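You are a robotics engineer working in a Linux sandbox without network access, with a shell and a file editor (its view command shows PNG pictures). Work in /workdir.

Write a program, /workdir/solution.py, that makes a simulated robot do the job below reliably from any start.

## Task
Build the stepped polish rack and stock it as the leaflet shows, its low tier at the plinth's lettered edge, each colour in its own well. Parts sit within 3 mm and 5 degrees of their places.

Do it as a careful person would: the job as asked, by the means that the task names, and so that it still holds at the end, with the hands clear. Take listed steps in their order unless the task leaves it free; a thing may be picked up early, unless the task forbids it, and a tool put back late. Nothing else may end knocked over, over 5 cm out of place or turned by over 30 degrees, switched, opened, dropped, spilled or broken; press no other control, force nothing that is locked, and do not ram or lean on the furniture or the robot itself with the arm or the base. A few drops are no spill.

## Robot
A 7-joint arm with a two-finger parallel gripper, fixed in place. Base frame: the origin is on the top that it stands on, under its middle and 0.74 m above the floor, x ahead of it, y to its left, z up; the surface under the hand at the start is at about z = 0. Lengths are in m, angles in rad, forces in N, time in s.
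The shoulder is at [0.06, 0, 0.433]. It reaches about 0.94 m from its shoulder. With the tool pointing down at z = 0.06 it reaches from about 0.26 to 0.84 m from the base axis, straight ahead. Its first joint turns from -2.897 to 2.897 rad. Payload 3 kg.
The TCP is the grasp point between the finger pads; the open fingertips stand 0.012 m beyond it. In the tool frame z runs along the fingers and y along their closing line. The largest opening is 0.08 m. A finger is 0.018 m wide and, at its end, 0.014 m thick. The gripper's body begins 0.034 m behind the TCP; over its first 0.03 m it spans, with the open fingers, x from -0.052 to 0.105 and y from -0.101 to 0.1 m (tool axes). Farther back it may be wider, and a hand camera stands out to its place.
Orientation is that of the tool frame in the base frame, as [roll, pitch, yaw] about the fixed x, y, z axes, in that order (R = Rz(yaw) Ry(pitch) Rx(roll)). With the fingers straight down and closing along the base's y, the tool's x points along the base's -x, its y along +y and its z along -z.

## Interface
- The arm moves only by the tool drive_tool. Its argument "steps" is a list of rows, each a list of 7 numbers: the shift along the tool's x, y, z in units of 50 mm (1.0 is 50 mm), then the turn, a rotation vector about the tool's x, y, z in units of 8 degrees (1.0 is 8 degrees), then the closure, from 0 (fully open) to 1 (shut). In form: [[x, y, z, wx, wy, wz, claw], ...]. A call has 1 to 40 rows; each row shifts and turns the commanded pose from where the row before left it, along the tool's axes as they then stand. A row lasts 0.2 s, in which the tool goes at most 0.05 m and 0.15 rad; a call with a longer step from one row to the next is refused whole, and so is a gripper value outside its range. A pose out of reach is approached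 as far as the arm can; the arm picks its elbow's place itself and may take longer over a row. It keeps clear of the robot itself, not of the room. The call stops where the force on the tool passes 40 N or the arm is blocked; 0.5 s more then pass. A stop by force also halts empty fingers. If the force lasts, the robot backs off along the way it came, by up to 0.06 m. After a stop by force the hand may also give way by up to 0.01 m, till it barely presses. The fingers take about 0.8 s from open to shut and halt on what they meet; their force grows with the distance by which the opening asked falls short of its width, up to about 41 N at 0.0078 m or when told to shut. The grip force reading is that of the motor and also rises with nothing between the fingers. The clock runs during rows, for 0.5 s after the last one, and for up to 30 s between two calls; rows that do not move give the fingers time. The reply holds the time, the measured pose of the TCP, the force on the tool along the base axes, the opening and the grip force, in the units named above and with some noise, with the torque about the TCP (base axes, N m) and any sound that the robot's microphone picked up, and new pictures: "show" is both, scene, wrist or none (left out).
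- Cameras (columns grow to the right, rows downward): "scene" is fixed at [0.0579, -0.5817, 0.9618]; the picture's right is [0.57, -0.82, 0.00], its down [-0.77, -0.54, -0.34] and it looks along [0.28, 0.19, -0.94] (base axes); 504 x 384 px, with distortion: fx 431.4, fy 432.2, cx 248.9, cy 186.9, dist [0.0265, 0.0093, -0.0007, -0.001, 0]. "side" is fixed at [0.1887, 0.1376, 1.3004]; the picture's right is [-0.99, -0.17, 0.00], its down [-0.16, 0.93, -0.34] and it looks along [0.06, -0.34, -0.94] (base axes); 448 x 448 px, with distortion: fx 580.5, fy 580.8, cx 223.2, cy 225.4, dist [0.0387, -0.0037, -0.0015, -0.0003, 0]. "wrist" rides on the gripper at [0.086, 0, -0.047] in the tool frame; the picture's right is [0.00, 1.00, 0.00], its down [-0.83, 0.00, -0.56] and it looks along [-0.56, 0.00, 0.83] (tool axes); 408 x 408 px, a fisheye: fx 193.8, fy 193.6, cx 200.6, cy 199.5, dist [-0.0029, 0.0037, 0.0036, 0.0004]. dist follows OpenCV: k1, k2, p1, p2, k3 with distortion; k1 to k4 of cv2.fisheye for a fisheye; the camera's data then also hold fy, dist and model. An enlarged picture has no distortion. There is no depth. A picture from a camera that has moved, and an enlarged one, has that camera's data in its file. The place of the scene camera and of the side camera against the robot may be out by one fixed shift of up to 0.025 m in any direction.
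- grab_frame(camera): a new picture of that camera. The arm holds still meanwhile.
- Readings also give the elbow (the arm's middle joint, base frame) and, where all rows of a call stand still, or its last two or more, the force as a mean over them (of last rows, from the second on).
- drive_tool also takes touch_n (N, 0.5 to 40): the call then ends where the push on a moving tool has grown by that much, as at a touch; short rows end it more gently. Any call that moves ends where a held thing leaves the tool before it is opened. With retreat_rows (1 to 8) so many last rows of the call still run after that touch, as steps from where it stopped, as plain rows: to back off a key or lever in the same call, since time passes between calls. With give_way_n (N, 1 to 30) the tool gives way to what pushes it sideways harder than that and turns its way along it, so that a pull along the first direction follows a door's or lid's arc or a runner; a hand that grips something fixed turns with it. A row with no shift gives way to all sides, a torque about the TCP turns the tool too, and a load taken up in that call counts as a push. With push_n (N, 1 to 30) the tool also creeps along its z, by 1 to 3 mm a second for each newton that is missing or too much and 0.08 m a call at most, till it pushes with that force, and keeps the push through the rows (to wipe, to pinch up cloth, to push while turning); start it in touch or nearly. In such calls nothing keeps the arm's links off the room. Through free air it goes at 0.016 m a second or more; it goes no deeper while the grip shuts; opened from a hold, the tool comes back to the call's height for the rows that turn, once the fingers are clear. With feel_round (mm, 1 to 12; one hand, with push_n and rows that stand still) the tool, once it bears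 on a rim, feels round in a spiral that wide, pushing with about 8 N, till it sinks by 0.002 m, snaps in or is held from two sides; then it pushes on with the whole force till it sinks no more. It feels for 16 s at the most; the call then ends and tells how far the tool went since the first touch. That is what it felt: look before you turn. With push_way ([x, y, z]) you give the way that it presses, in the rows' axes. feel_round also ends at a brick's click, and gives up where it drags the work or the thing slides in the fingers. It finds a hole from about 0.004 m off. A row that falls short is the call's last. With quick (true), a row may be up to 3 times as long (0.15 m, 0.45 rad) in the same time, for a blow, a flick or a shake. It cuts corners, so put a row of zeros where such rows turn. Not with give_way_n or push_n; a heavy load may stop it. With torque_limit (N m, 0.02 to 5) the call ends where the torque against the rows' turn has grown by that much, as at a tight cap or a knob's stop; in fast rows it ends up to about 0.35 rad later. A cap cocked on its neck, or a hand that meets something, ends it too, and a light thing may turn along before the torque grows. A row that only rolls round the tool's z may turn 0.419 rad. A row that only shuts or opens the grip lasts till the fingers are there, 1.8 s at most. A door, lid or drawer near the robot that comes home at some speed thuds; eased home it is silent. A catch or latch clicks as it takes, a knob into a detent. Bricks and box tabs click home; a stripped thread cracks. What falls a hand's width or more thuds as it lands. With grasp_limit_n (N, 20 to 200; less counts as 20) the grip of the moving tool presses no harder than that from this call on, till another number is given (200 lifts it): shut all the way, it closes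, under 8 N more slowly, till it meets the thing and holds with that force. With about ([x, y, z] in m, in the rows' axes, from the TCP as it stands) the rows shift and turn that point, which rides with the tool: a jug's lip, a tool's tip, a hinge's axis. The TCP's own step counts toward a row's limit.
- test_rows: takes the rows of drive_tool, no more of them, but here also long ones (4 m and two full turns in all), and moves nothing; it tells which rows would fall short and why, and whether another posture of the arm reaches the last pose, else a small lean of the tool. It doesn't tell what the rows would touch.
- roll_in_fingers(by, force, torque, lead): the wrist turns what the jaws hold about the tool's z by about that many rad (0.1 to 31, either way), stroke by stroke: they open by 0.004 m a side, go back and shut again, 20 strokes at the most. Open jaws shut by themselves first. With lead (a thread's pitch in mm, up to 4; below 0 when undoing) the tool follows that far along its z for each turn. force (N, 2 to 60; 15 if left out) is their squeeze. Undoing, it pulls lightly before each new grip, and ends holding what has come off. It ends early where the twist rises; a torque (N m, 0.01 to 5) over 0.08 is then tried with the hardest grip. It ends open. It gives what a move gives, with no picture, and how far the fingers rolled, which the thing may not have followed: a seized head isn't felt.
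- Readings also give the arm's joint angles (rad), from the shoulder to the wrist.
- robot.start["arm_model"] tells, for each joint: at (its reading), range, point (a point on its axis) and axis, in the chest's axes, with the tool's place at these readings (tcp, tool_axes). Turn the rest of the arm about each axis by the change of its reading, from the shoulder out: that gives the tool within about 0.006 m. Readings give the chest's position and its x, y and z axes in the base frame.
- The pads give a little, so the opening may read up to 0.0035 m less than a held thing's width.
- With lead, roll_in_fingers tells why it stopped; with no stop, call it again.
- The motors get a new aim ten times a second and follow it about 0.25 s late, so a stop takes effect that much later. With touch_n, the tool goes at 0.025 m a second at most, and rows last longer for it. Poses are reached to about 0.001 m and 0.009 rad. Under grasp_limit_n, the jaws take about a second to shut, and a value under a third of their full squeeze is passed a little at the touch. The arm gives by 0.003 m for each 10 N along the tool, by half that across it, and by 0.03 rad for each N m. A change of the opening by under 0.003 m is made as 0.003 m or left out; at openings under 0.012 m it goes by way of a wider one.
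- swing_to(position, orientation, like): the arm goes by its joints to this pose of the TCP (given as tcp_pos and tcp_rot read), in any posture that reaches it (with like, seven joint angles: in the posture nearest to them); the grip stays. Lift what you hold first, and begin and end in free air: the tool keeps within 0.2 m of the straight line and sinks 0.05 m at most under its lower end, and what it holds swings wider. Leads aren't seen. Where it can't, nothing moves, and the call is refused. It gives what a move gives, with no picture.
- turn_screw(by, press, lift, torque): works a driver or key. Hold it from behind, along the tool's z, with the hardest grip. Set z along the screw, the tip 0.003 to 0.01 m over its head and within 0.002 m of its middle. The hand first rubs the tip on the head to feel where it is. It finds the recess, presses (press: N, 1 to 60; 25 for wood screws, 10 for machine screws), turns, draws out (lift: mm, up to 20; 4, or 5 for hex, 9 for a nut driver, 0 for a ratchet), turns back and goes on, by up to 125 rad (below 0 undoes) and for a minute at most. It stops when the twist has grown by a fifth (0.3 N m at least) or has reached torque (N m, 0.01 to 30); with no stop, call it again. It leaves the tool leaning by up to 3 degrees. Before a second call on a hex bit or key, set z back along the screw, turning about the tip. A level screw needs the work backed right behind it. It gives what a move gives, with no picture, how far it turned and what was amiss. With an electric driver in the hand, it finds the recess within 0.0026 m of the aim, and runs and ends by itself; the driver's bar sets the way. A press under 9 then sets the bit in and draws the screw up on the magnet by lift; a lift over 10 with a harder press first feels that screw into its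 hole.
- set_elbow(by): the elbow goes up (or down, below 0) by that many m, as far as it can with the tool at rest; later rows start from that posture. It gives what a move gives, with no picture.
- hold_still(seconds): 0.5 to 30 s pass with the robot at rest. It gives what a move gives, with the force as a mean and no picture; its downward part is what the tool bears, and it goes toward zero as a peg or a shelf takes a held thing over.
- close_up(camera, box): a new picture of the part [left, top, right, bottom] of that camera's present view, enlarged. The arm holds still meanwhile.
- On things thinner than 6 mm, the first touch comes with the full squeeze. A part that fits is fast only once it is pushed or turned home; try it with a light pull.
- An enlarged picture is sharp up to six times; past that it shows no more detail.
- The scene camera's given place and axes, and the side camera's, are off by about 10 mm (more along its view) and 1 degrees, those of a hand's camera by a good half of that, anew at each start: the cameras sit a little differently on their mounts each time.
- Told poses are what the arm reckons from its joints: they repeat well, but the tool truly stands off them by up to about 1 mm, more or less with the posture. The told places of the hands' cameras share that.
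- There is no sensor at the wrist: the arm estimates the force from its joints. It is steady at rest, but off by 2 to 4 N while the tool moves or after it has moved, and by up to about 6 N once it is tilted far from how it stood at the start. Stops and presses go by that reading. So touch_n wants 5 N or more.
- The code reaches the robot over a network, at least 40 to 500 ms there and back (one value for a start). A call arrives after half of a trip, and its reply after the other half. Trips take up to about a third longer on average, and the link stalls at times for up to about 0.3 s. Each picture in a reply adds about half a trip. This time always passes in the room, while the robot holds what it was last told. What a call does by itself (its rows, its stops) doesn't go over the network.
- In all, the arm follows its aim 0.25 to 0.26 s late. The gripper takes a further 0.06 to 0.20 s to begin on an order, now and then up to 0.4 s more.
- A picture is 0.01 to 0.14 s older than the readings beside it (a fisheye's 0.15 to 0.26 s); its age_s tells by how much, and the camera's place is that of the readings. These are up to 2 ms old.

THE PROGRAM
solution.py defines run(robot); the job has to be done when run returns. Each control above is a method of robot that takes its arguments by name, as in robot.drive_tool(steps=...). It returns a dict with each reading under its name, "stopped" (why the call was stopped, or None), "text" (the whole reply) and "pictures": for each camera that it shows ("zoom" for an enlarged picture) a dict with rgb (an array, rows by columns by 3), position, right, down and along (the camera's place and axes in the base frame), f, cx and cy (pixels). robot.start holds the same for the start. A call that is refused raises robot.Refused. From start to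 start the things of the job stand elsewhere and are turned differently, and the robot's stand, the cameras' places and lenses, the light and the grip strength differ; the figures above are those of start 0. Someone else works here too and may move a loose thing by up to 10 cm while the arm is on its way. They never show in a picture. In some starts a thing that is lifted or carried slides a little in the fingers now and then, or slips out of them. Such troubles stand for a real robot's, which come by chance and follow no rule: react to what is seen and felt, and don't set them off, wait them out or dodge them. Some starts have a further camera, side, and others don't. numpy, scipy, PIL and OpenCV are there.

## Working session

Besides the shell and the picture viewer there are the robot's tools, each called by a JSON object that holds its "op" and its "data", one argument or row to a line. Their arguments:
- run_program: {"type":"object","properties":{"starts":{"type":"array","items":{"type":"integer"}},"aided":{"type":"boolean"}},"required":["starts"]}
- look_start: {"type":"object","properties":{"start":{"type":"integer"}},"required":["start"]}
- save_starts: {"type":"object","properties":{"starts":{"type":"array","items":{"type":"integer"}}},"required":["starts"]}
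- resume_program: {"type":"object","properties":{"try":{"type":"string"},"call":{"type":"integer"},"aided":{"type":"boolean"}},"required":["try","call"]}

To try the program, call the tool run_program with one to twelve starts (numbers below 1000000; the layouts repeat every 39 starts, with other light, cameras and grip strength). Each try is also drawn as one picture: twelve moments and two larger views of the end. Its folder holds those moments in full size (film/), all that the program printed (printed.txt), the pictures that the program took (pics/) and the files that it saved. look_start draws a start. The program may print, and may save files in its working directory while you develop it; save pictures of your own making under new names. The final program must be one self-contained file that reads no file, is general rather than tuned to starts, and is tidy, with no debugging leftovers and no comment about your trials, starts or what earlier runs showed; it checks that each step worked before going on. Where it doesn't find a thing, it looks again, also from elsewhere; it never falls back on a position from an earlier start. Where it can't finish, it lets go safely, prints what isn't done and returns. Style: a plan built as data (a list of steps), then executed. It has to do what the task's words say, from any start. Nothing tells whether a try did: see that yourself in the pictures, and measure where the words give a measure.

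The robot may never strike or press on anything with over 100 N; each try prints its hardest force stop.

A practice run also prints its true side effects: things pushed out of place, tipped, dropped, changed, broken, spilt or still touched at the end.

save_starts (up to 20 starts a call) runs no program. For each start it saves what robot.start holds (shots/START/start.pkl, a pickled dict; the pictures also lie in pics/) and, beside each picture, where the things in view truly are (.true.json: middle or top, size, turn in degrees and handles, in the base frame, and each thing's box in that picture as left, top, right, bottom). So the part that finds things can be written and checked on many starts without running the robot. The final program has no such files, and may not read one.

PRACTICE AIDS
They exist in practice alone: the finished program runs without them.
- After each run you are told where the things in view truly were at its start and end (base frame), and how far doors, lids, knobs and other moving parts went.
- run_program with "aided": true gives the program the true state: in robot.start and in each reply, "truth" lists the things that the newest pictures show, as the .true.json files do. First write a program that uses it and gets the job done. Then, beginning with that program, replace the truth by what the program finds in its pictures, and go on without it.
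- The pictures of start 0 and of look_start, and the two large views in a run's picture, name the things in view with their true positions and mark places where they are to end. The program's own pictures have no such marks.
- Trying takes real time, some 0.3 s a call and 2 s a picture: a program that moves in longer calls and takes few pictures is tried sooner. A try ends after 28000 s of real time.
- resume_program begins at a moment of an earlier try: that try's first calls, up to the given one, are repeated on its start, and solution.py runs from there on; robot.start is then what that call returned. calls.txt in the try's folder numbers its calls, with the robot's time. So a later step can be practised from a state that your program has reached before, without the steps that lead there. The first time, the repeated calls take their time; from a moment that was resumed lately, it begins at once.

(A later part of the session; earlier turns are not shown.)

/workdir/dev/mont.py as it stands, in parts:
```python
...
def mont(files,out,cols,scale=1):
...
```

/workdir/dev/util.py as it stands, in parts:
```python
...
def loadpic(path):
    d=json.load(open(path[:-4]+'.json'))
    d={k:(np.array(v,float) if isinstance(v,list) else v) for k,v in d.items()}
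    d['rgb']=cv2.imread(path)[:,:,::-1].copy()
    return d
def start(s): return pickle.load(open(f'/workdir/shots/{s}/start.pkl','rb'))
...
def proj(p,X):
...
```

View /workdir/view/a.png

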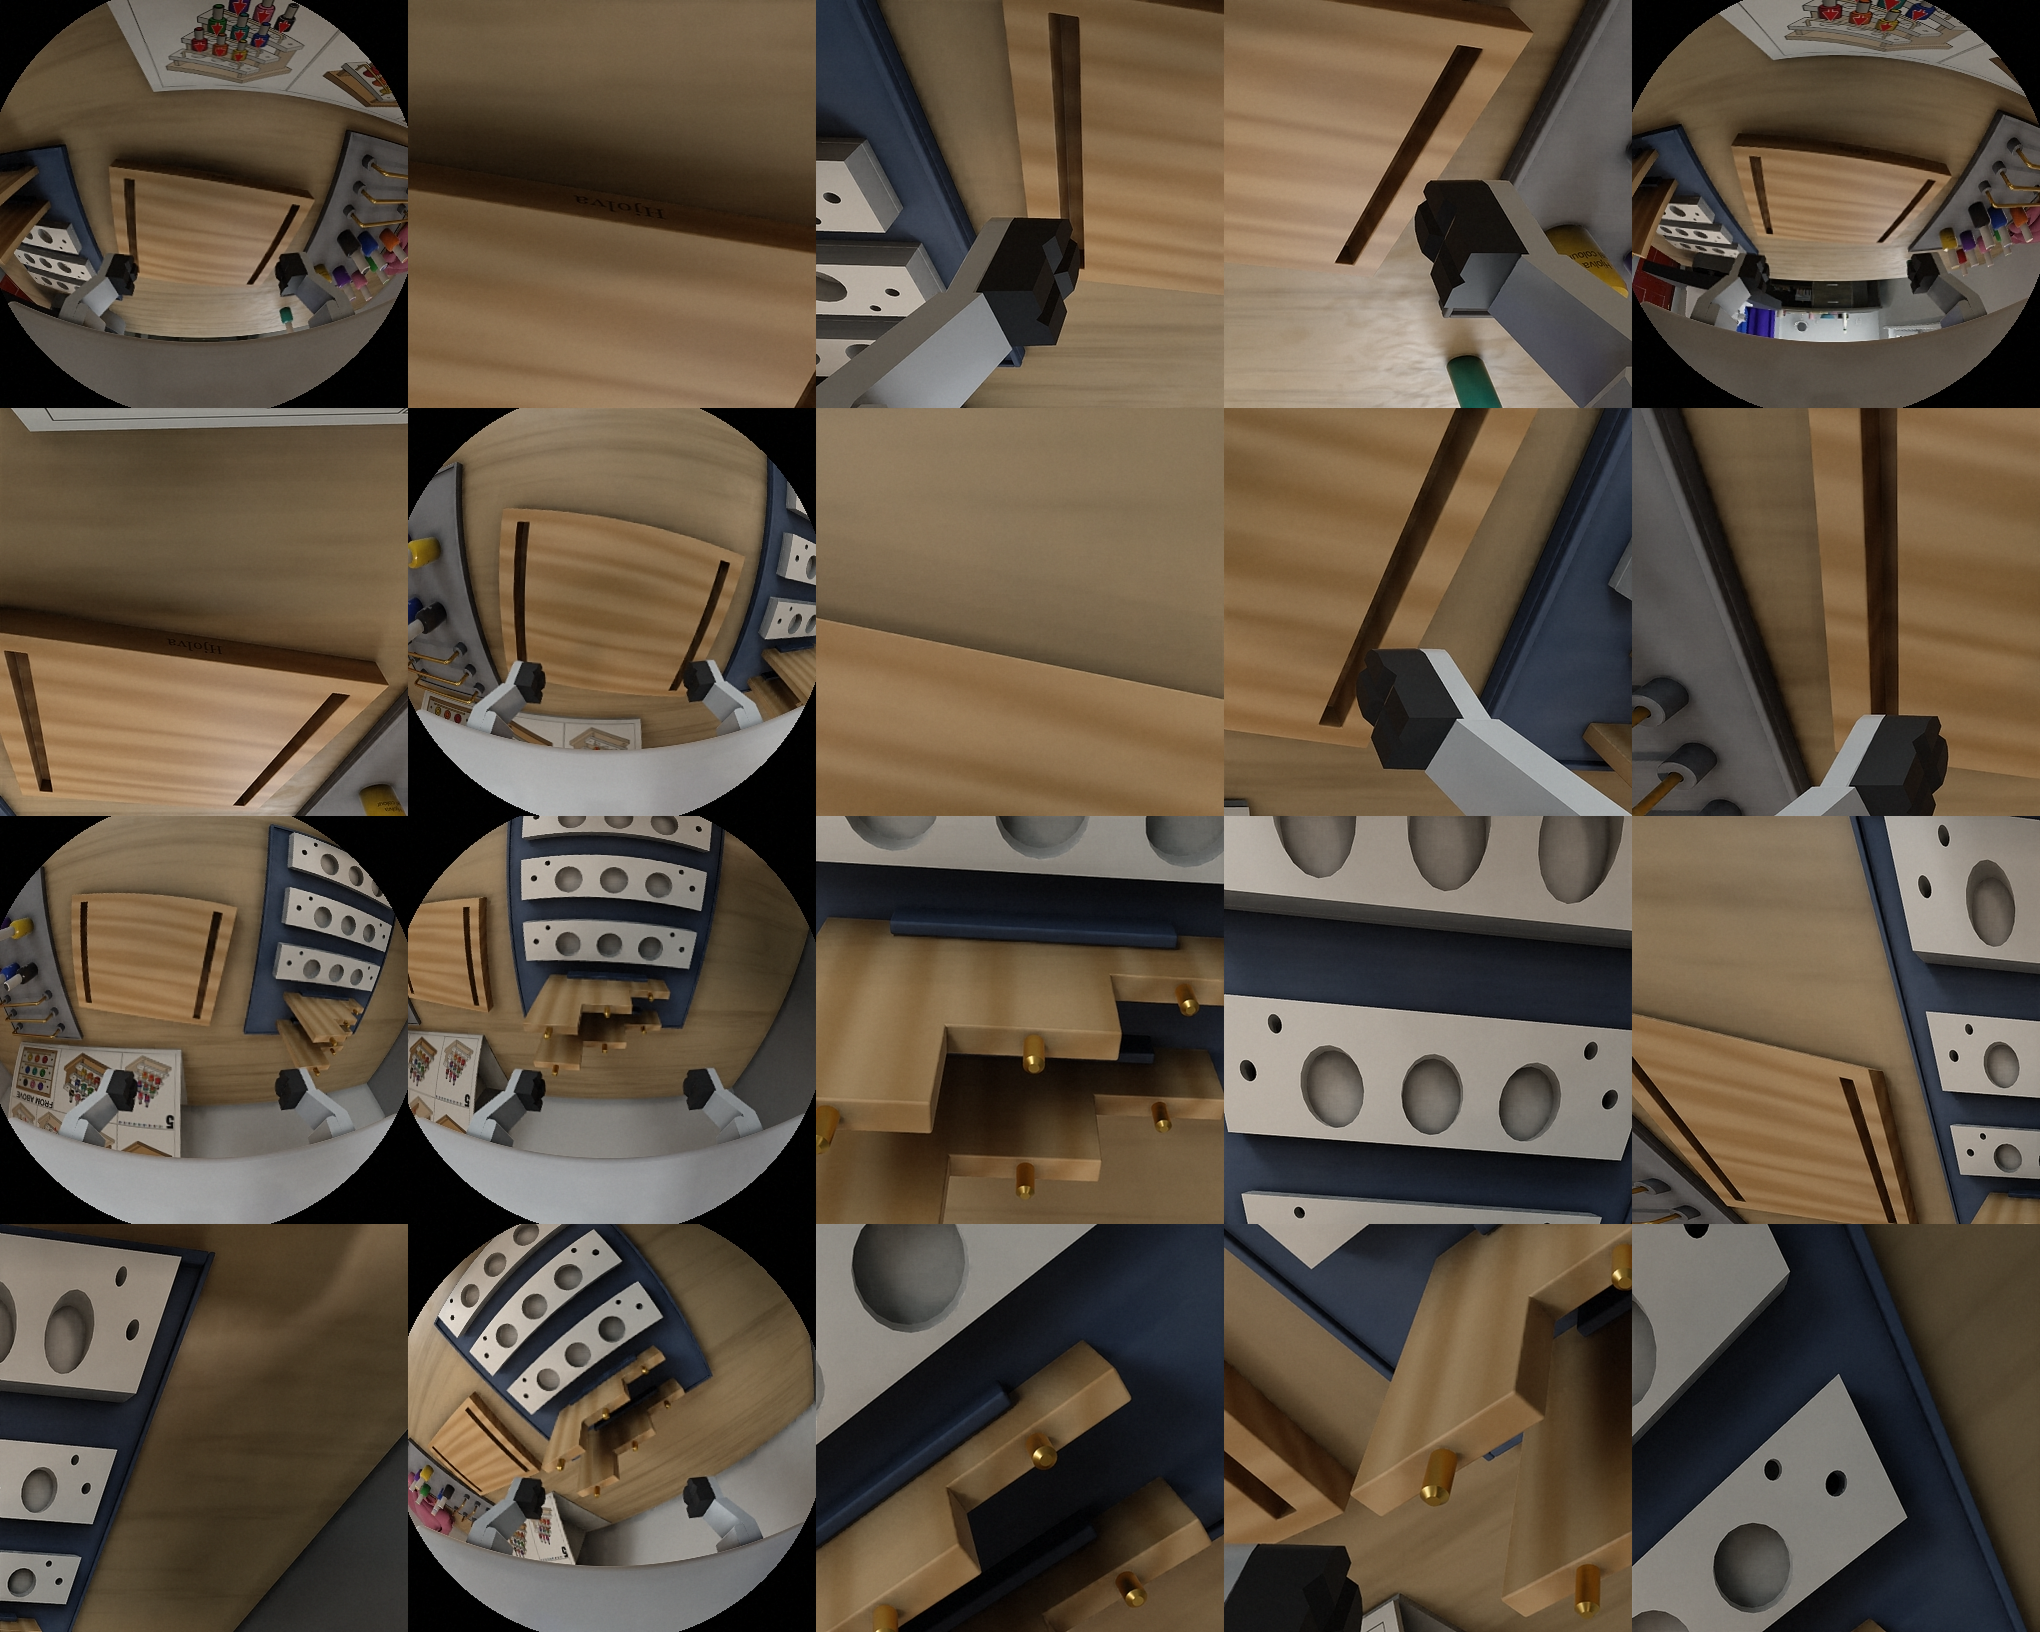

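View /workdir/view/b.png

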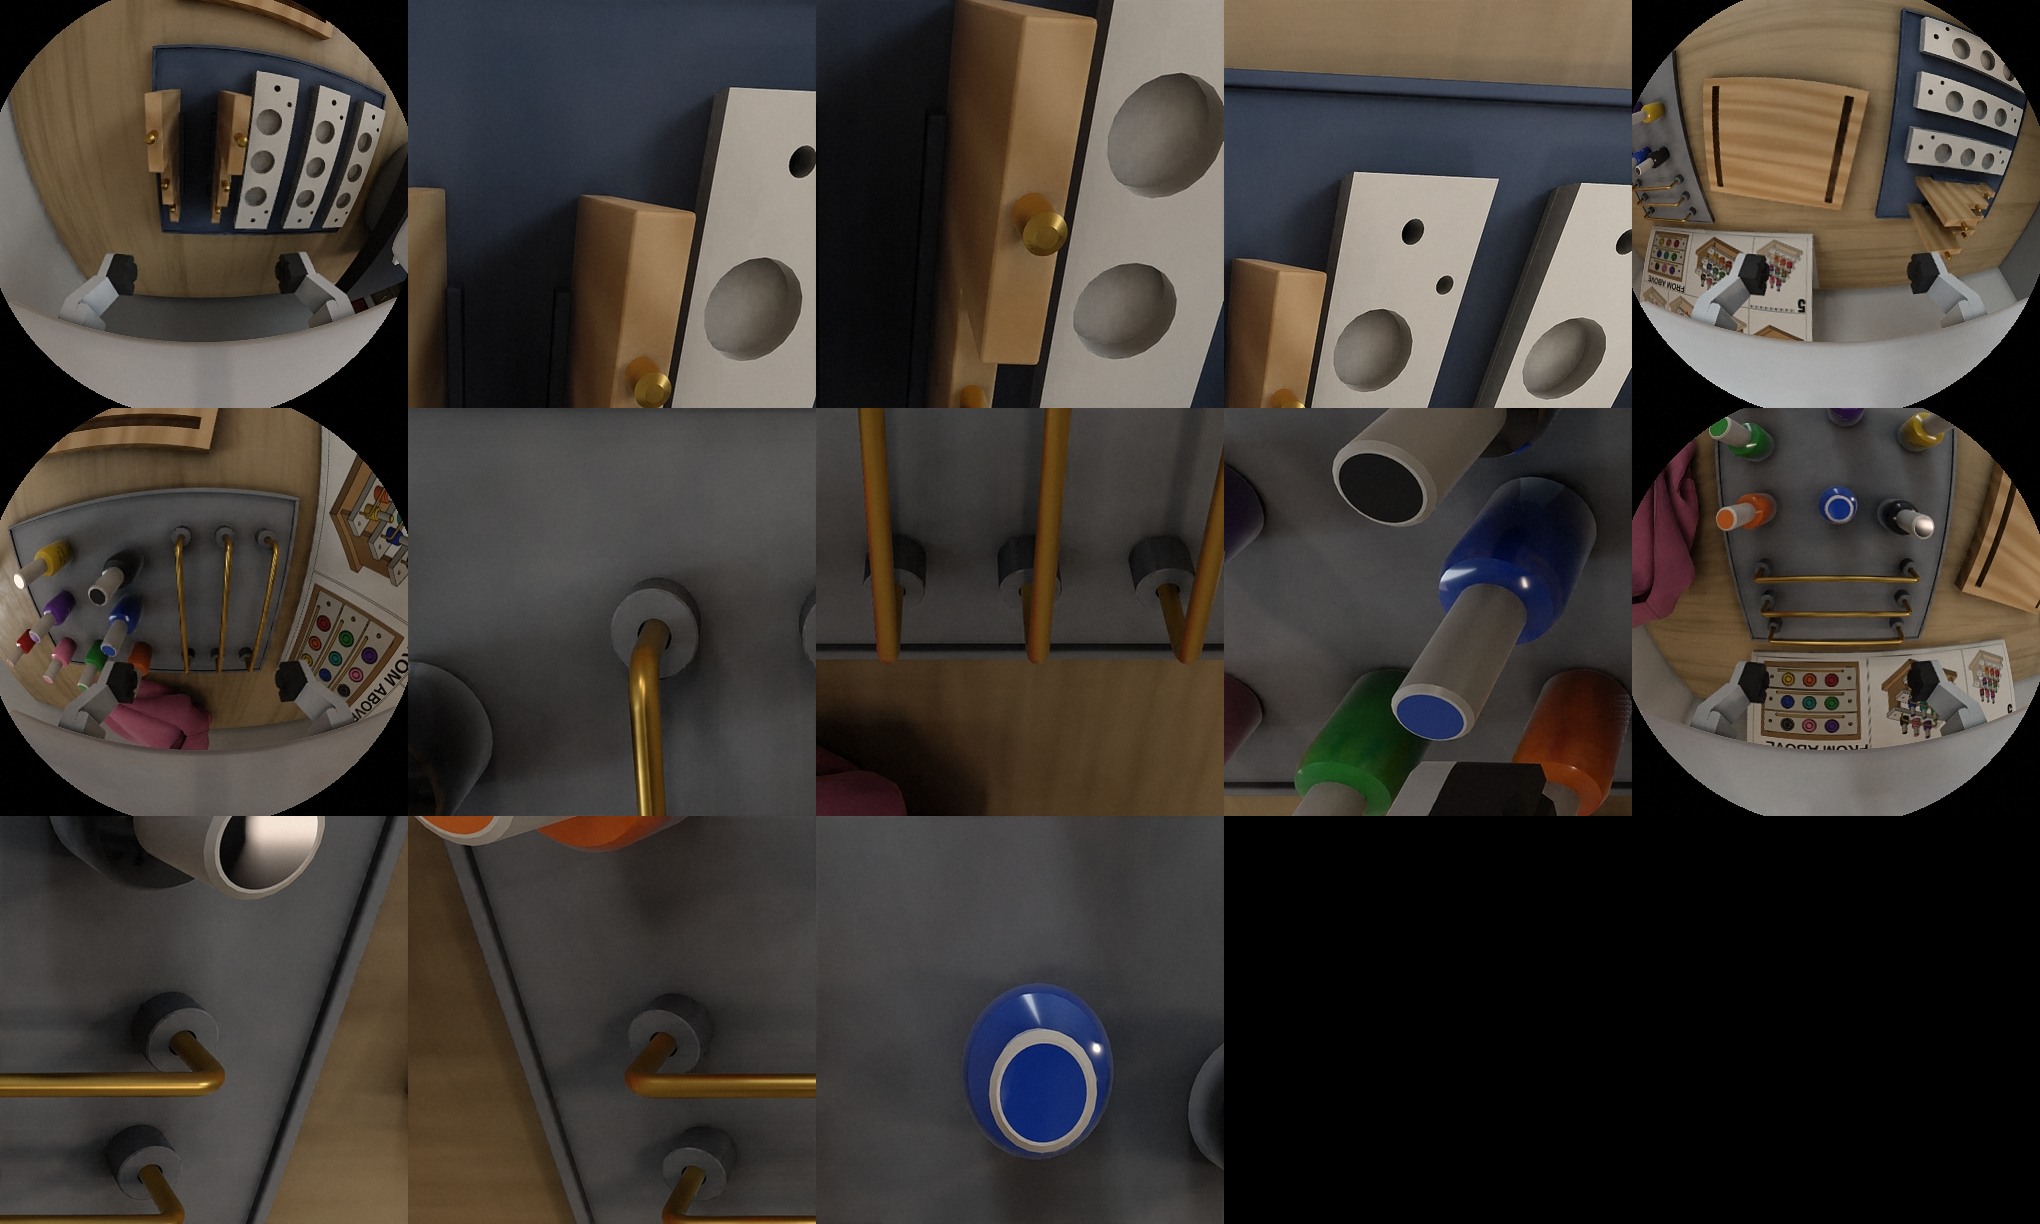

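```bash
cd /workdir; cat > dev/t3.py <<'E'
import sys; sys.path.insert(0,'dev')
from util import *; from mont import mont
from scipy.spatial.transform import Rotation as Rot
L=lambda n: loadpic(glob.glob(f'runs/006_start0/pics/{n:03d}_*.png')[0])
def rect(p,o,ex,ey,a,b,res):
    us=np.arange(a[0],a[1],res); vs=np.arange(b[1],b[0],-res); U,V=np.meshgrid(us,vs)
    uv=proj(p,np.array(o)+U.reshape(-1,1)*ex+V.reshape(-1,1)*ey).astype(np.float32)
    im=cv2.remap(p['rgb'],uv[:,0].reshape(U.shape),uv[:,1].reshape(U.shape),cv2.INTER_CUBIC)
    for u in np.arange(np.ceil(a[0]*100)/100,a[1],0.01):
        for v in np.arange(np.ceil(b[0]*100)/100,b[1],0.01):
            cv2.circle(im,(int(round((u-a[0])/res)),int(round((b[1]-v)/res))),1,(255,0,0) if abs(u)>1e-6 and abs(v)>1e-6 else (0,255,0),-1)
    return im[:,:,::-1]
def ax(deg): a=np.radians(deg); return np.array([np.cos(a),np.sin(a),0]),np.array([-np.sin(a),np.cos(a),0])
ims=[rect(L(28),[0.265,-0.039,0.023],*ax(-92),(-.115,.115),(-.09,.09),0.00025),rect(L(15),[0.336,-0.321,0.019],*ax(80),(-.115,.115),(-.1,.1),0.00025),
 rect(L(27),[0.388,-0.045,0.008],ax(178)[1],np.array([0,0,1.]),(-.1,.1),(-.02,.14),0.00025),rect(L(61),[0.323,-0.58,0.076],*ax(0),(-.04,.04),(-.04,.04),0.0001)]
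mont(ims,'view/a.png',2)
for s in range(0,40,4):
    d=start(s); p=d['pictures']['wrist']; R=np.array(d['arm_model']['tool_axes']).T
    R2=Rot.from_euler('xyz',d['tcp_rot']).as_matrix()
    print(R2.T@(p['position']-d['tcp_pos']),R2.T@p['along'],R2.T@p['right'],p['dist'],p['fy'])
E
python3 dev/t3.py
```

```text
[ 0.0858 -0.0002 -0.0477] [-0.5612 -0.0027  0.8277] [-0.0025  1.      0.0016] [-0.0029  0.0037  0.0036  0.0004] 193.6
[ 0.0857  0.0002 -0.0474] [-0.563   0.0022  0.8265] [ 0.      1.     -0.0027] [-0.0029  0.0037  0.0036  0.0004] 193.6
[ 0.0858 -0.0002 -0.0474] [-0.5616  0.0011  0.8273] [ 0.0003  1.     -0.0011] [-0.0029  0.0037  0.0036  0.0004] 193.6
[ 0.0857 -0.     -0.0472] [-0.5604 -0.0004  0.8283] [0.0009 1.     0.0011] [-0.0029  0.0037  0.0036  0.0004] 193.6
[ 0.086   0.     -0.0476] [-0.5623  0.0001  0.8269] [-0.001   1.     -0.0007] [-0.0029  0.0037  0.0036  0.0004] 193.6
[ 0.0859 -0.0002 -0.0473] [-0.5625 -0.0019  0.8268] [-0.0001  1.      0.0022] [-0.0029  0.0037  0.0036  0.0004] 193.6
[ 0.0854 -0.     -0.0478] [-0.5622  0.0012  0.8269] [0.0019 1.     0.    ] [-0.0029  0.0037  0.0036  0.0004] 193.6
[ 0.0856  0.     -0.0472] [-0.5623 -0.0001  0.8269] [-0.0008  1.     -0.0004] [-0.0029  0.0037  0.0036  0.0004] 193.6
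[ 0.0857  0.0004 -0.0474] [-0.562   0.0005  0.8272] [-0.0003  1.     -0.0007] [-0.0029  0.0037  0.0036  0.0004] 193.6
[ 0.0859  0.0002 -0.0475] [-0.562  -0.0002  0.8272] [-0.0005  1.     -0.0001] [-0.0029  0.0037  0.0036  0.0004] 193.6
```

View /workdir/view/a.png

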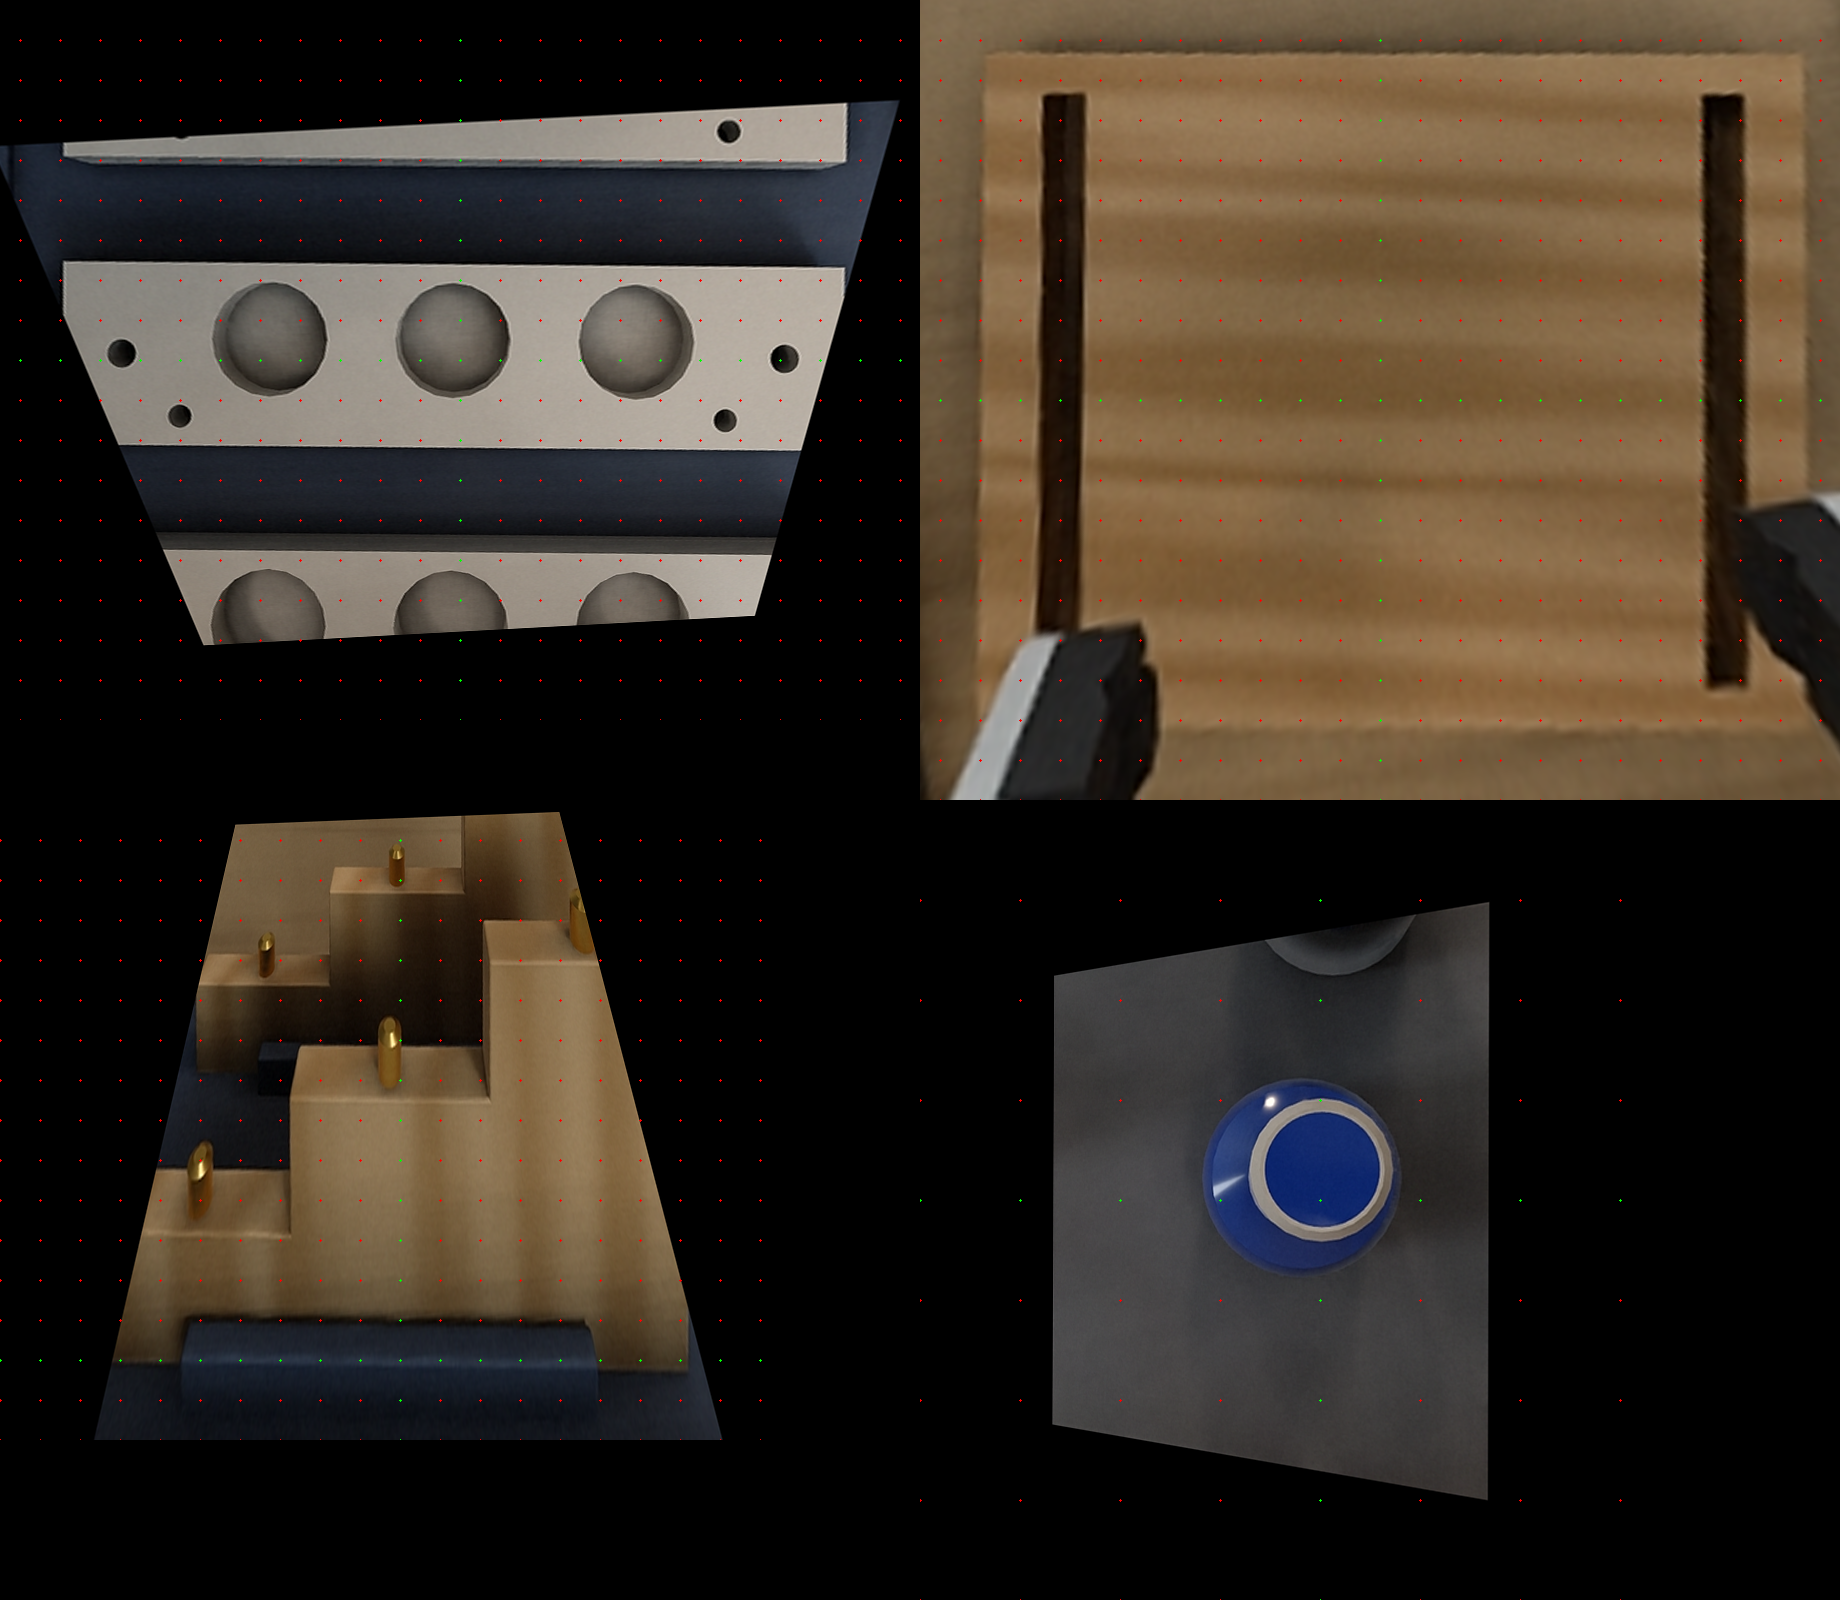

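```bash
cd /workdir; mkdir -p src; cat > src/a_geometry.py <<'E'
import itertools
import math
from dataclasses import dataclass, field

import cv2
import numpy as np
from scipy import ndimage
from scipy.spatial.transform import Rotation

MM = 0.001
DEG = math.pi / 180
EX, EY, EZ = np.eye(3)


# ---------------------------------------------------------------- rigid poses

def shift(x=0.0, y=0.0, z=0.0):
    pose = np.eye(4)
    pose[:3, 3] = x, y, z
    return pose


def turn(rotvec):
    pose = np.eye(4)
    pose[:3, :3] = cv2.Rodrigues(np.asarray(rotvec, float))[0]
    return pose


def level(x, y, z, yaw):
    return shift(x, y, z) @ turn(EZ * yaw)


def inverse(pose):
    out = np.eye(4)
    out[:3, :3] = pose[:3, :3].T
    out[:3, 3] = -pose[:3, :3].T @ pose[:3, 3]
    return out


def carry(pose, points):
    return np.asarray(points, float) @ pose[:3, :3].T + pose[:3, 3]


def nudge(six):
    """The small motion made of a shift and a rotation vector."""
    return shift(*six[:3]) @ turn(six[3:])


def offset(pose, other):
    """Shift and rotation vector that lead from pose to other, in the axes of pose."""
    step = inverse(pose) @ other
    return np.r_[step[:3, 3], Rotation.from_matrix(step[:3, :3]).as_rotvec()]


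def gap(pose, other):
    six = offset(pose, other)
    return np.linalg.norm(six[:3]), np.linalg.norm(six[3:])


def yaw_of(pose):
    return math.atan2(pose[1, 0], pose[0, 0])


def unit(vectors):
    return vectors / (np.linalg.norm(vectors, axis=-1, keepdims=True) + 1e-12)


def dot(a, b):
    return np.sum(a * b, axis=-1)


def heading(angle):
    return np.array([math.cos(angle), math.sin(angle), 0.0])


def wrap(angle):
    return (angle + math.pi) % (2 * math.pi) - math.pi


def box(x, y, z):
    """A box given by its three ranges, as its low and its high corner."""
    return np.sort(np.array([x, y, z], float).T, axis=0)
E
cat > src/b_shapes.py <<'E'


# ---------------------------------------------------------------- the parts

class Shape:
    """A part's solid boxes and the edges by which it is recognised, in its own axes."""

    def __init__(self, name):
        self.name = name
        self.solids = []
        self.samples = np.zeros((0, 16))

    def _add(self, points, tangents, outward=0.0, bright=0.0, radius=0.0, weight=1.0, rounded=0.0, tinted=0.0):
        rows = np.zeros((len(points), 16))
        rows[:, 0:3], rows[:, 3:6], rows[:, 6:9], rows[:, 9:12] = points, tangents, outward, bright
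        rows[:, 12:] = radius, weight, rounded, tinted
        self.samples = np.vstack([self.samples, rows])

    def line(self, start, end, spacing=2.5 * MM, **kind):
        start, end = np.array(start, float), np.array(end, float)
        count = max(2, round(np.linalg.norm(end - start) / spacing))
        shares = (np.arange(count)[:, None] + 0.5) / count
        self._add(start + shares * (end - start), unit(end - start), **kind)

    def rectangle(self, x, y, z, brighter=0.0, spacing=2.5 * MM, weight=1.0):
        """A level rectangle that is brighter inside (1), outside (-1) or either (0)."""
        for side, sign in ((0, 1), (1, -1)):
            self.line((x[0], y[side], z), (x[1], y[side], z), spacing, bright=EY * sign * brighter, weight=weight)
            self.line((x[side], y[0], z), (x[side], y[1], z), spacing, bright=EX * sign * brighter, weight=weight)

    def ring(self, centre, radius, count, brighter=0.0, **kind):
        angles = (np.arange(count) + 0.5) * 2 * math.pi / count
        spokes = np.c_[np.cos(angles), np.sin(angles), np.zeros(count)]
        self._add(np.array(centre) + radius * spokes, np.cross(EZ, spokes), bright=-brighter * spokes, **kind)

    def tube(self, start, end, radius, spacing=2.5 * MM, **kind):
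        """The two outlines of a cylinder."""
        for flank in (1.0, -1.0):
            self.line(start, end, spacing, radius=radius, rounded=flank, **kind)

    def bevel(self, start, end, face, other, radius, **kind):
        """An eased edge between two faces with these normals."""
        corner = np.array(face, float) + other
        self.line(start - radius * corner, end - radius * corner, outward=unit(corner), radius=radius, **kind)

    def edges(self, eye):
        """Points, tangents, brighter sides, weights and tint flags of the edges as seen from eye."""
        rows = self.samples
        centres, tangents, outward = rows[:, 0:3], rows[:, 3:6], rows[:, 6:9]
        radius, weight, flank = rows[:, 12:13], rows[:, 13], rows[:, 14:15]
        sideways = unit(np.cross(tangents, centres - eye))
        facing = dot(sideways, outward)[:, None]
        crease = (flank == 0) & (radius > 0) & (np.abs(facing) < math.sqrt(0.5))
        normal = np.where(crease, outward, sideways * np.where(flank == 0, np.sign(facing), flank))
        weight = np.where(crease[:, 0], 0.15 * weight, weight)
        return centres + radius * normal, tangents, rows[:, 9:12], weight, rows[:, 15] > 0
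E
cat > src/c_vision.py <<'E'


# ---------------------------------------------------------------- pictures

MOUNT = shift(0.0858, 0, -0.0474) @ np.array(
    [[0, -0.8271, -0.5620, 0], [1, 0, 0, 0], [0, -0.5620, 0.8271, 0], [0, 0, 0, 1]])


def hand_outline(opening):
    """Boxes in the tool's axes that hide things from the hand camera."""
    boxes = [box((-0.04, 0.0185), (-0.11, 0.11), (-0.1, -0.034))]
    for sign in (1, -1):
        inner = opening / 2 - 0.002
        boxes.append(box((-0.011, 0.011), (sign * inner, sign * (inner + 0.018)), (-0.012, 0.014)))
        boxes.append(box((-0.012, 0.012), (sign * (inner + 0.002), sign * (inner + 0.024)), (-0.022, -0.006)))
        boxes.append(box((-0.013, 0.013), (sign * (inner + 0.002), sign * (inner + 0.03)), (-0.05, -0.016)))
    return boxes


def hidden(points, eye, boxes, slack=0.0):
    """Which points lie behind any of the boxes, as seen from eye."""
    if not len(boxes) or not len(points):
        return np.zeros(len(points), bool)
    boxes = np.array(boxes)
    way = points - eye
    way = np.where(np.abs(way) < 1e-9, 1e-9, way)[:, None]
    low, high = (boxes[:, 0] + slack - eye) / way, (boxes[:, 1] - slack - eye) / way
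    enter, leave = np.minimum(low, high).max(2), np.maximum(low, high).min(2)
    return ((enter < leave) & (enter < 1) & (leave > 0)).any(1)


class View:
    """One picture of the hand camera; mount is the shared correction of that camera's told pose."""

    def __init__(self, picture, opening, mount):
        axes = np.array([picture["right"], picture["down"], picture["along"]], float).T
        left, _, right = np.linalg.svd(axes)
        self.told = shift(*picture["position"])
        self.told[:3, :3] = left @ right
        self.tool = self.told @ inverse(MOUNT)
        self.mount = mount
        self.sag = np.eye(4)
        self.rgb = np.asarray(picture["rgb"])
        self.image = self.rgb.astype(np.float32)
        self.size = np.array(self.rgb.shape[1::-1])
        self.focal = np.array([picture["f"], picture.get("fy", picture["f"])], float)
        self.centre = np.array([picture["cx"], picture["cy"]], float)
        self.bend = np.array(picture["dist"], float) if picture.get("model") == "fisheye" else None
        self.hand = hand_outline(opening)

    @property
    def pose(self):
        return self.told @ self.sag @ self.mount.pose

    def _spread(self, angle):
        return 1 + np.polyval(np.r_[self.bend[::-1], 0], angle ** 2)

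    def pixels(self, points):
        local = carry(inverse(self.pose), points)
        if self.bend is None:
            flat = local[..., :2] / np.maximum(local[..., 2:], 1e-6)
        else:
            across = np.linalg.norm(local[..., :2], axis=-1, keepdims=True) + 1e-12
            angle = np.arctan2(across, local[..., 2:])
            flat = local[..., :2] / across * angle * self._spread(np.minimum(angle, 1.3))
        return flat * self.focal + self.centre

    def rays(self, pixels):
        """Unit directions in the camera's axes."""
        flat = (np.asarray(pixels, float) - self.centre) / self.focal
        if self.bend is None:
            return unit(np.concatenate([flat, np.ones_like(flat[..., :1])], -1))
        spread = np.linalg.norm(flat, axis=-1, keepdims=True) + 1e-12
        angle = spread
        for _ in range(5):
            angle = spread / self._spread(angle)
        return np.concatenate([flat / spread * np.sin(angle), np.cos(angle)], -1)

    def framed(self, pixels, border=3):
        inside = ((pixels > border) & (pixels < self.size - 1 - border)).all(-1)
        if self.bend is not None:
            inside &= np.linalg.norm(pixels - self.centre, axis=-1) < 0.515 * self.size[0] - border
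        return inside

    def sees(self, points, bodies=()):
        """Which points are in the picture and hidden neither by the hand nor by the bodies."""
        seen = self.framed(self.pixels(points))
        eye = self.pose[:3, 3]
        screens = [(self.tool, self.hand, 0.0)] + [(b.pose, b.shape.solids, 0.5 * MM) for b in bodies]
        for pose, boxes, slack in screens:
            back = inverse(pose)
            seen[seen] = ~hidden(carry(back, points[seen]), carry(back, eye), boxes, slack)
        return seen

    def colours(self, pixels):
        flat = pixels.reshape(-1, 2).astype(np.float32)
        padded = np.resize(flat, (-(-len(flat) // 512), 512, 2))
        found = cv2.remap(self.image, padded, None, cv2.INTER_LINEAR, borderMode=cv2.BORDER_REPLICATE)
        return found.reshape(-1, 3)[:len(flat)].reshape(*pixels.shape[:-1], 3)


# ---------------------------------------------------------------- fitting edges

@dataclass(eq=False)
class Body:
    shape: Shape
    pose: np.ndarray
    support: float = 0.0
    evidence: float = 0.0

    @property
    def place(self):
        return self.pose[:3, 3]


@dataclass(eq=False)
class Freedom:
    """Bodies that move as one about a frame, and how far (six deviations in its axes) they may."""
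    bodies: list
    frame: np.ndarray
    spread: np.ndarray
    moved: np.ndarray = field(default_factory=lambda: np.zeros(6))


def trace(view, body, scene, reach):
    """Looks for the body's edges within reach (m) of where they should be in the view."""
    eye = view.pose[:3, 3]
    points, tangents, bright, weight, tinted = body.shape.edges(carry(inverse(body.pose), eye))
    points, tangents, bright = carry(body.pose, points), tangents @ body.pose[:3, :3].T, bright @ body.pose[:3, :3].T
    sight = unit(points - eye)
    keep = view.sees(points, scene) & (np.abs(dot(sight, tangents)) < 0.985)
    if keep.sum() < 3:
        return None
    points, tangents, bright, weight, tinted, sight = (a[keep] for a in (points, tangents, bright, weight, tinted, sight))
    at = view.pixels(points)
    along = unit(view.pixels(points + 0.1 * MM * tangents) - at)
    across = along[:, ::-1] * (1, -1)
    scale = np.abs(dot(view.pixels(points + 0.1 * MM * unit(np.cross(sight, tangents))) - at, across)) / (0.1 * MM)
    polarity = np.sign(dot(view.pixels(points + 0.1 * MM * bright) - at, across))
    window = np.clip(reach * scale, 1.5, 30)
    steps = np.arange(-math.ceil(window.max()) - 4, math.ceil(window.max()) + 4.1, 0.5)
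    spots = at[:, None] + steps[:, None] * across[:, None]
    stride = np.clip(0.5 * MM * scale, 0.6, 2.5)[:, None, None] * along[:, None]
    profile = sum(view.colours(spots + k * stride) for k in (-1, 0, 1)) / 3
    slope = 2 * ndimage.gaussian_filter1d(profile, 1.8, axis=1, order=1, mode="nearest")
    middle = np.abs(steps) <= 3
    slope /= profile[:, middle].mean((1, 2))[:, None, None] + 15
    tint = np.linalg.norm(slope - slope.mean(2, keepdims=True), axis=2)
    light = slope.mean(2) * polarity[:, None]
    strength = np.where(polarity[:, None] != 0, light, np.hypot(slope.mean(2), 1.5 * tint))
    strength = np.where(tinted[:, None], np.hypot(0.25 * slope.mean(2), 2 * tint), strength)
    peaks = (strength >= np.roll(strength, 1, 1)) & (strength > np.roll(strength, -1, 1))
    peaks &= (np.abs(steps) <= window[:, None]) & view.framed(spots, 1)
    merit = peaks * np.maximum(strength, 0) ** 0.7 * np.exp(-0.7 * (steps / window[:, None]) ** 2)
    rows, best = np.arange(len(points)), np.clip(merit.argmax(1), 1, len(steps) - 2)
    before, top, after = (strength[rows, best + k] for k in (-1, 0, 1))
    found = steps[best] + 0.25 * (before - after) / np.minimum(before - 2 * top + after, -1e-9)
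    clear = np.clip((top - 0.012) / 0.05, 0, 1) * (merit.max(1) > 0)
    found = np.where(clear > 0, found, 0.0)
    planes = unit(np.cross(view.rays(at + found[:, None] * across) @ view.pose[:3, :3].T, tangents))
    return dict(points=points, planes=planes, miss=dot(planes, points - eye), scale=scale,
                weight=weight, clear=clear, at=at, found=at + found[:, None] * across)


def _lever(edges, frame):
    """How the misses change as the points make a small motion in the axes of frame."""
    moment = np.cross(edges["points"] - frame[:3, 3], edges["planes"])
    return np.c_[edges["planes"] @ frame[:3, :3], moment @ frame[:3, :3]]


def fit(freedoms, views, scene=(), reaches=(4, 2.5, 1.5, 1, 0.7), mount=None):
    """Moves the bodies till their edges lie on those in the views; with mount, calibrates the camera too."""
    moving = [b for f in freedoms for b in f.bodies]
    scene = moving + [b for b in scene if b not in moving]
    stations = []
    if mount is not None:
        for view in views:
            if not any(gap(view.told, group[0].told)[0] < MM for group in stations):
                stations.append([v for v in views if gap(view.told, v.told)[0] < MM])
    size = 6 * (len(freedoms) + (len(stations) + 1 if mount is not None else 0))
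    for reach in np.array(reaches) * MM:
        traced = [(i, b, v, trace(v, b, scene, reach)) for i, f in enumerate(freedoms) for b in f.bodies for v in views]
        traced = [t for t in traced if t[3] is not None]
        if not traced:
            break
        levers = []
        for i, _, view, edges in traced:
            lever = np.zeros((len(edges["miss"]), size))
            lever[:, 6 * i:6 * i + 6] = _lever(edges, freedoms[i].frame)
            if mount is not None:
                k = len(freedoms) + next(k for k, group in enumerate(stations) if view in group)
                lever[:, 6 * k:6 * k + 6] = lever[:, -6:] = -_lever(edges, view.pose)
            levers.append(lever)
        lever = np.vstack(levers)
        miss, scale, weight, clear = (np.concatenate([t[3][key] for t in traced]) for key in ("miss", "scale", "weight", "clear"))
        noise = np.hypot(0.3 / scale, 0.06 * MM)
        spread, moved = [f.spread for f in freedoms], [f.moved for f in freedoms]
        if mount is not None:
            spread += [STATION_SPREAD] * len(stations) + [MOUNT_SPREAD]
            moved += [offset(np.eye(4), group[0].sag) for group in stations] + [offset(np.eye(4), mount.pose)]
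        stiffness, moved = np.concatenate(spread) ** -2.0, np.concatenate(moved)
        step = np.zeros(size)
        for tolerance in (0.7, 0.45, 0.3, 0.2, 0.2):
            width = np.maximum(tolerance * reach, 1.5 * noise)
            trust = 0.15 * weight * clear / noise ** 2 / (1 + ((miss + lever @ step) / width) ** 2) ** 2
            weighted = lever.T * trust
            step = -np.linalg.solve(weighted @ lever + np.diag(stiffness), weighted @ miss + stiffness * moved)
        steps = step.reshape(-1, 6)
        for freedom, six in zip(freedoms, steps):
            motion = freedom.frame @ nudge(six) @ inverse(freedom.frame)
            freedom.frame, freedom.moved = motion @ freedom.frame, freedom.moved + six
            for body in freedom.bodies:
                body.pose = motion @ body.pose
        if mount is not None:
            mount.pose = mount.pose @ nudge(steps[-1])
            for group, six in zip(stations, steps[len(freedoms):]):
                for view in group:
                    view.sag = view.sag @ nudge(six)
    for body in moving:
        judge(body, views, scene)


def judge(body, views, scene):
    """Notes on the body how many edge samples should show, and the share of them that do."""
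    hits = total = 0.0
    for view in views:
        edges = trace(view, body, scene, 1.5 * MM)
        if edges is not None:
            close = np.abs(edges["miss"]) < np.maximum(0.5 * MM, 0.7 / edges["scale"])
            hits += np.sum(edges["weight"] * close * (edges["clear"] > 0.15))
            total += np.sum(edges["weight"])
    body.support, body.evidence = hits / (total + 3), total


def spread(shifts, turns):
    """Six deviations from shifts in mm and turns in degrees."""
    return np.r_[np.broadcast_to(shifts, 3) * MM, np.broadcast_to(turns, 3) * DEG]


STATION_SPREAD = spread(0.4, 0.06)
MOUNT_SPREAD = spread(5, 0.7)
E
cat > dev/build.py <<'E'
import glob,sys
def source(upto='z'):
    return ''.join(open(f).read() for f in sorted(glob.glob('/workdir/src/*.py')) if f.split('/')[-1][0]<=upto)
def load(upto='z'):
    import types
    open('/workdir/dev/_sol.py','w').write(source(upto))
    import importlib,_sol
    return _sol
if __name__=='__main__':
    open('/workdir/solution.py','w').write(source())
E
cat > dev/dims.py <<'E'
import sys; sys.path.insert(0,'/workdir/dev')
import build; build.load('c')
from _sol import *; import _sol
from util import loadpic,glob,save; from mont import mont
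D=dict(px=106,py=86,pz=19,sx=85,sw=5.5,sl=75.5, tx=100,ty=23.5,tz=15,hx=85,hy=0,hr=3.5,rx=70,ry=-15.5,rr=2.95,wx=47,wy=4,wr=14.6,
  s0=33,s1=68,s2=103,st=5,bev=0.7,pr=3,ph=11,py0=50,sy=75,sy1=25,lr=2.5,lx=70,lz=34.5,br=14,bz0=3,bz1=36,cr=7.5,cz=68,dr=5.8)
def shapes(D):
    d=type('d',(),{k:v*MM for k,v in D.items()})
    P=Shape('plinth'); P.solids=[box((-d.px,d.px),(-d.py,d.py),(0,d.pz))]
    P.rectangle((-d.px,d.px),(-d.py,d.py),d.pz,0,weight=0.5)
    for s in (1,-1): P.rectangle((s*d.sx-d.sw,s*d.sx+d.sw),(-d.sl,d.sl),d.pz,-1)
    T=Shape('tier'); T.solids=[box((-d.tx,d.tx),(-d.ty,d.ty),(0,d.tz))]
    T.rectangle((-d.tx,d.tx),(-d.ty,d.ty),d.tz,1)
    for s in (1,-1):
        T.ring((s*d.hx,d.hy,d.tz),d.hr,16,-1); T.ring((s*d.rx,d.ry,d.tz),d.rr,16,-1)
    for k in (-1,0,1): T.ring((k*d.wx,d.wy,d.tz),d.wr,32,-1)
    S=Shape('side'); ys=[-d.sy,-d.sy1,d.sy1,d.sy]; zs=[0,d.s0,d.s1,d.s2]
    A=np.array
    for k in range(3):
        S.solids.append(box((-d.st,d.st),(ys[k],d.sy),(0,zs[k+1])))
        for s in (1,-1):
            S.bevel(A([s*d.st,ys[k]+.002,zs[k+1]]),A([s*d.st,ys[k]+.048,zs[k+1]]),EX*s,EZ,d.bev)
            S.bevel(A([s*d.st,ys[k],max(zs[k],.012)+.002]),A([s*d.st,ys[k],zs[k]+.03]),EX*s,-EY,d.bev)
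        S.bevel(A([-.004,ys[k],zs[k+1]]),A([.004,ys[k],zs[k+1]]),EZ,-EY,d.bev,spacing=.0015)
        S.tube((0,(k-1)*d.py0,zs[k+1]+.001),(0,(k-1)*d.py0,zs[k+1]+.01),d.pr,spacing=.0015,tinted=1)
    for s in (1,-1): S.bevel(A([s*d.st,d.sy,.004]),A([s*d.st,d.sy,.1]),EX*s,EY,d.bev)
    S.bevel(A([-.004,d.sy,d.s2]),A([.004,d.sy,d.s2]),EZ,EY,d.bev,spacing=.0015)
    R=Shape('rail'); R.tube((-.063,0,d.lz),(.063,0,d.lz),d.lr,tinted=1)
    for s in (1,-1): R.tube((s*d.lx,0,.012),(s*d.lx,0,.028),d.lr,spacing=.0015,tinted=1)
    B=Shape('bottle'); B.tube((0,0,.004),(0,0,.034),d.br); B.tube((0,0,.044),(0,0,.066),d.cr); B.ring((0,0,d.cz),d.dr,24)
    return dict(plinth=P,tier=T,side=S,rail=R,bottle=B)
def draw(v,bodies,scene,k=2):
    im=cv2.resize(v.rgb,None,fx=k,fy=k,interpolation=cv2.INTER_CUBIC)
    for b in bodies:
        e=trace(v,b,scene,1*MM)
        if e is None: continue
        for a,m,c,s in zip(e['at'],e['miss'],e['clear'],e['scale']):
            ok=c>0.15 and abs(m)<max(.0003,.5/s)
            cv2.circle(im,tuple(int(x) for x in ((a+.5)*k-.5)*16),14,(0,255,0) if ok else (255,0,255),-1,cv2.LINE_AA,4)
    return im[:,:,::-1]
if __name__=='__main__':
    np.set_printoptions(precision=2,suppress=True,linewidth=200)
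    mount=Body(None,np.eye(4))
    fs=[f for f in sorted(glob.glob('/workdir/runs/006_start0/pics/*.png')) if '000_' not in f]
    V=[View(loadpic(f),0.08,mount) for f in fs]
    S=shapes(D)
    B=[Body(S['plinth'],level(.336,-.3205,0,80*DEG))]+[Body(S['tier'],level(x,y,.008,-92.4*DEG)) for x,y in ((.191,-.036),(.265,-.039),(.339,-.043))]+[Body(S['side'],level(x,y,.008,177.6*DEG)) for x,y in ((.393,-.045),(.443,-.047))]
    B+=[Body(S['rail'],level(x,-.58,.008,-90*DEG)) for x in (.38,.415,.45)]+[Body(S['bottle'],level(x,y,.008,0)) for x,y in ((.323,-.58),(.323,-.646))]
    F=[Freedom([b],b.pose,spread((2,2,.2),(.05,.05,1))) for b in B]
    fit(F[:4],V,B,(8,8,6,4,3,2,1.5,1),mount)
    print(offset(np.eye(4),mount.pose)*1000)
    fit(F,V,B,(3,2,1.5,1,1,.7),mount)
    print(offset(np.eye(4),mount.pose)*1000)
    for b in B: print(b.shape.name,b.place*1000,yaw_of(b.pose)/DEG,b.support,b.evidence)
    for v,f in zip(V,fs):
        if v.bend is not None: print(f[-13:],offset(np.eye(4),v.sag)*1000)
    mont([draw(V[i],B,B) for i in (6,11,12,13,18,26)],'/workdir/view/a.png',3,0.8)
E
time python3 dev/dims.py
```

```text
[-3.49  4.06 -3.29 11.86  1.75 -0.65]
[-3.6   4.01 -3.09 12.49  2.04 -0.8 ]
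plinth [ 336.15 -320.75   -0.22] 79.95509635985557 0.9850458273034249 4143.0
tier [190.74 -37.02   7.77] -92.380873677193 0.9466248037676609 1908.0
tier [264.59 -40.12   7.86] -92.39437940825647 0.9640994169990794 3256.0
tier [338.49 -43.1    7.88] -92.37982068421883 0.9041776219690331 3420.0
side [392.55 -45.24   8.68] 177.72876872031935 0.8032719696710955 1460.95
side [442.68 -47.25   8.24] 177.63321231289143 0.751959941328208 985.5500000000001
rail [ 380.67 -580.38    7.73] -89.92480274346218 0.827295703454086 1184.0
rail [ 415.78 -580.31    7.89] -89.86349730275185 0.7956403269754768 1098.0
rail [ 450.9  -580.5     7.92] -89.88002142328637 0.7485029940119761 832.0
bottle [ 323.58 -580.54    8.13] 0.1930889277945241 0.7108433734939759 412.0
bottle [ 323.9  -646.54    8.09] -0.024995037630519284 0.6962457337883959 290.0
003_wrist.png [-0.17  0.03 -0.31  0.33 -0.19 -1.8 ]
010_wrist.png [ 0.12  0.44 -0.24 -0.3   0.03 -0.87]
015_wrist.png [-0.39  0.05 -0.04  1.15 -1.07  0.  ]
022_wrist.png [ 0.42  0.24 -0.14 -0.05 -0.49  0.18]
026_wrist.png [ 0.46  0.15  0.22  0.39 -0.27  0.17]
034_wrist.png [-0.07 -0.32  0.03 -0.58  0.96 -0.67]
041_wrist.png [ 0.04 -0.33  0.17 -1.19  1.43  0.03]
047_wrist.png [ 0.42  0.24 -0.14 -0.05 -0.49  0.18]
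051_wrist.png [-0.21 -0.03  0.11 -0.36 -0.83  0.68]
058_wrist.png [-0.22 -0.21  0.18  0.69  0.44  2.28]
real	0m6.350s
user	0m8.122s
sys	0m0.284s
```

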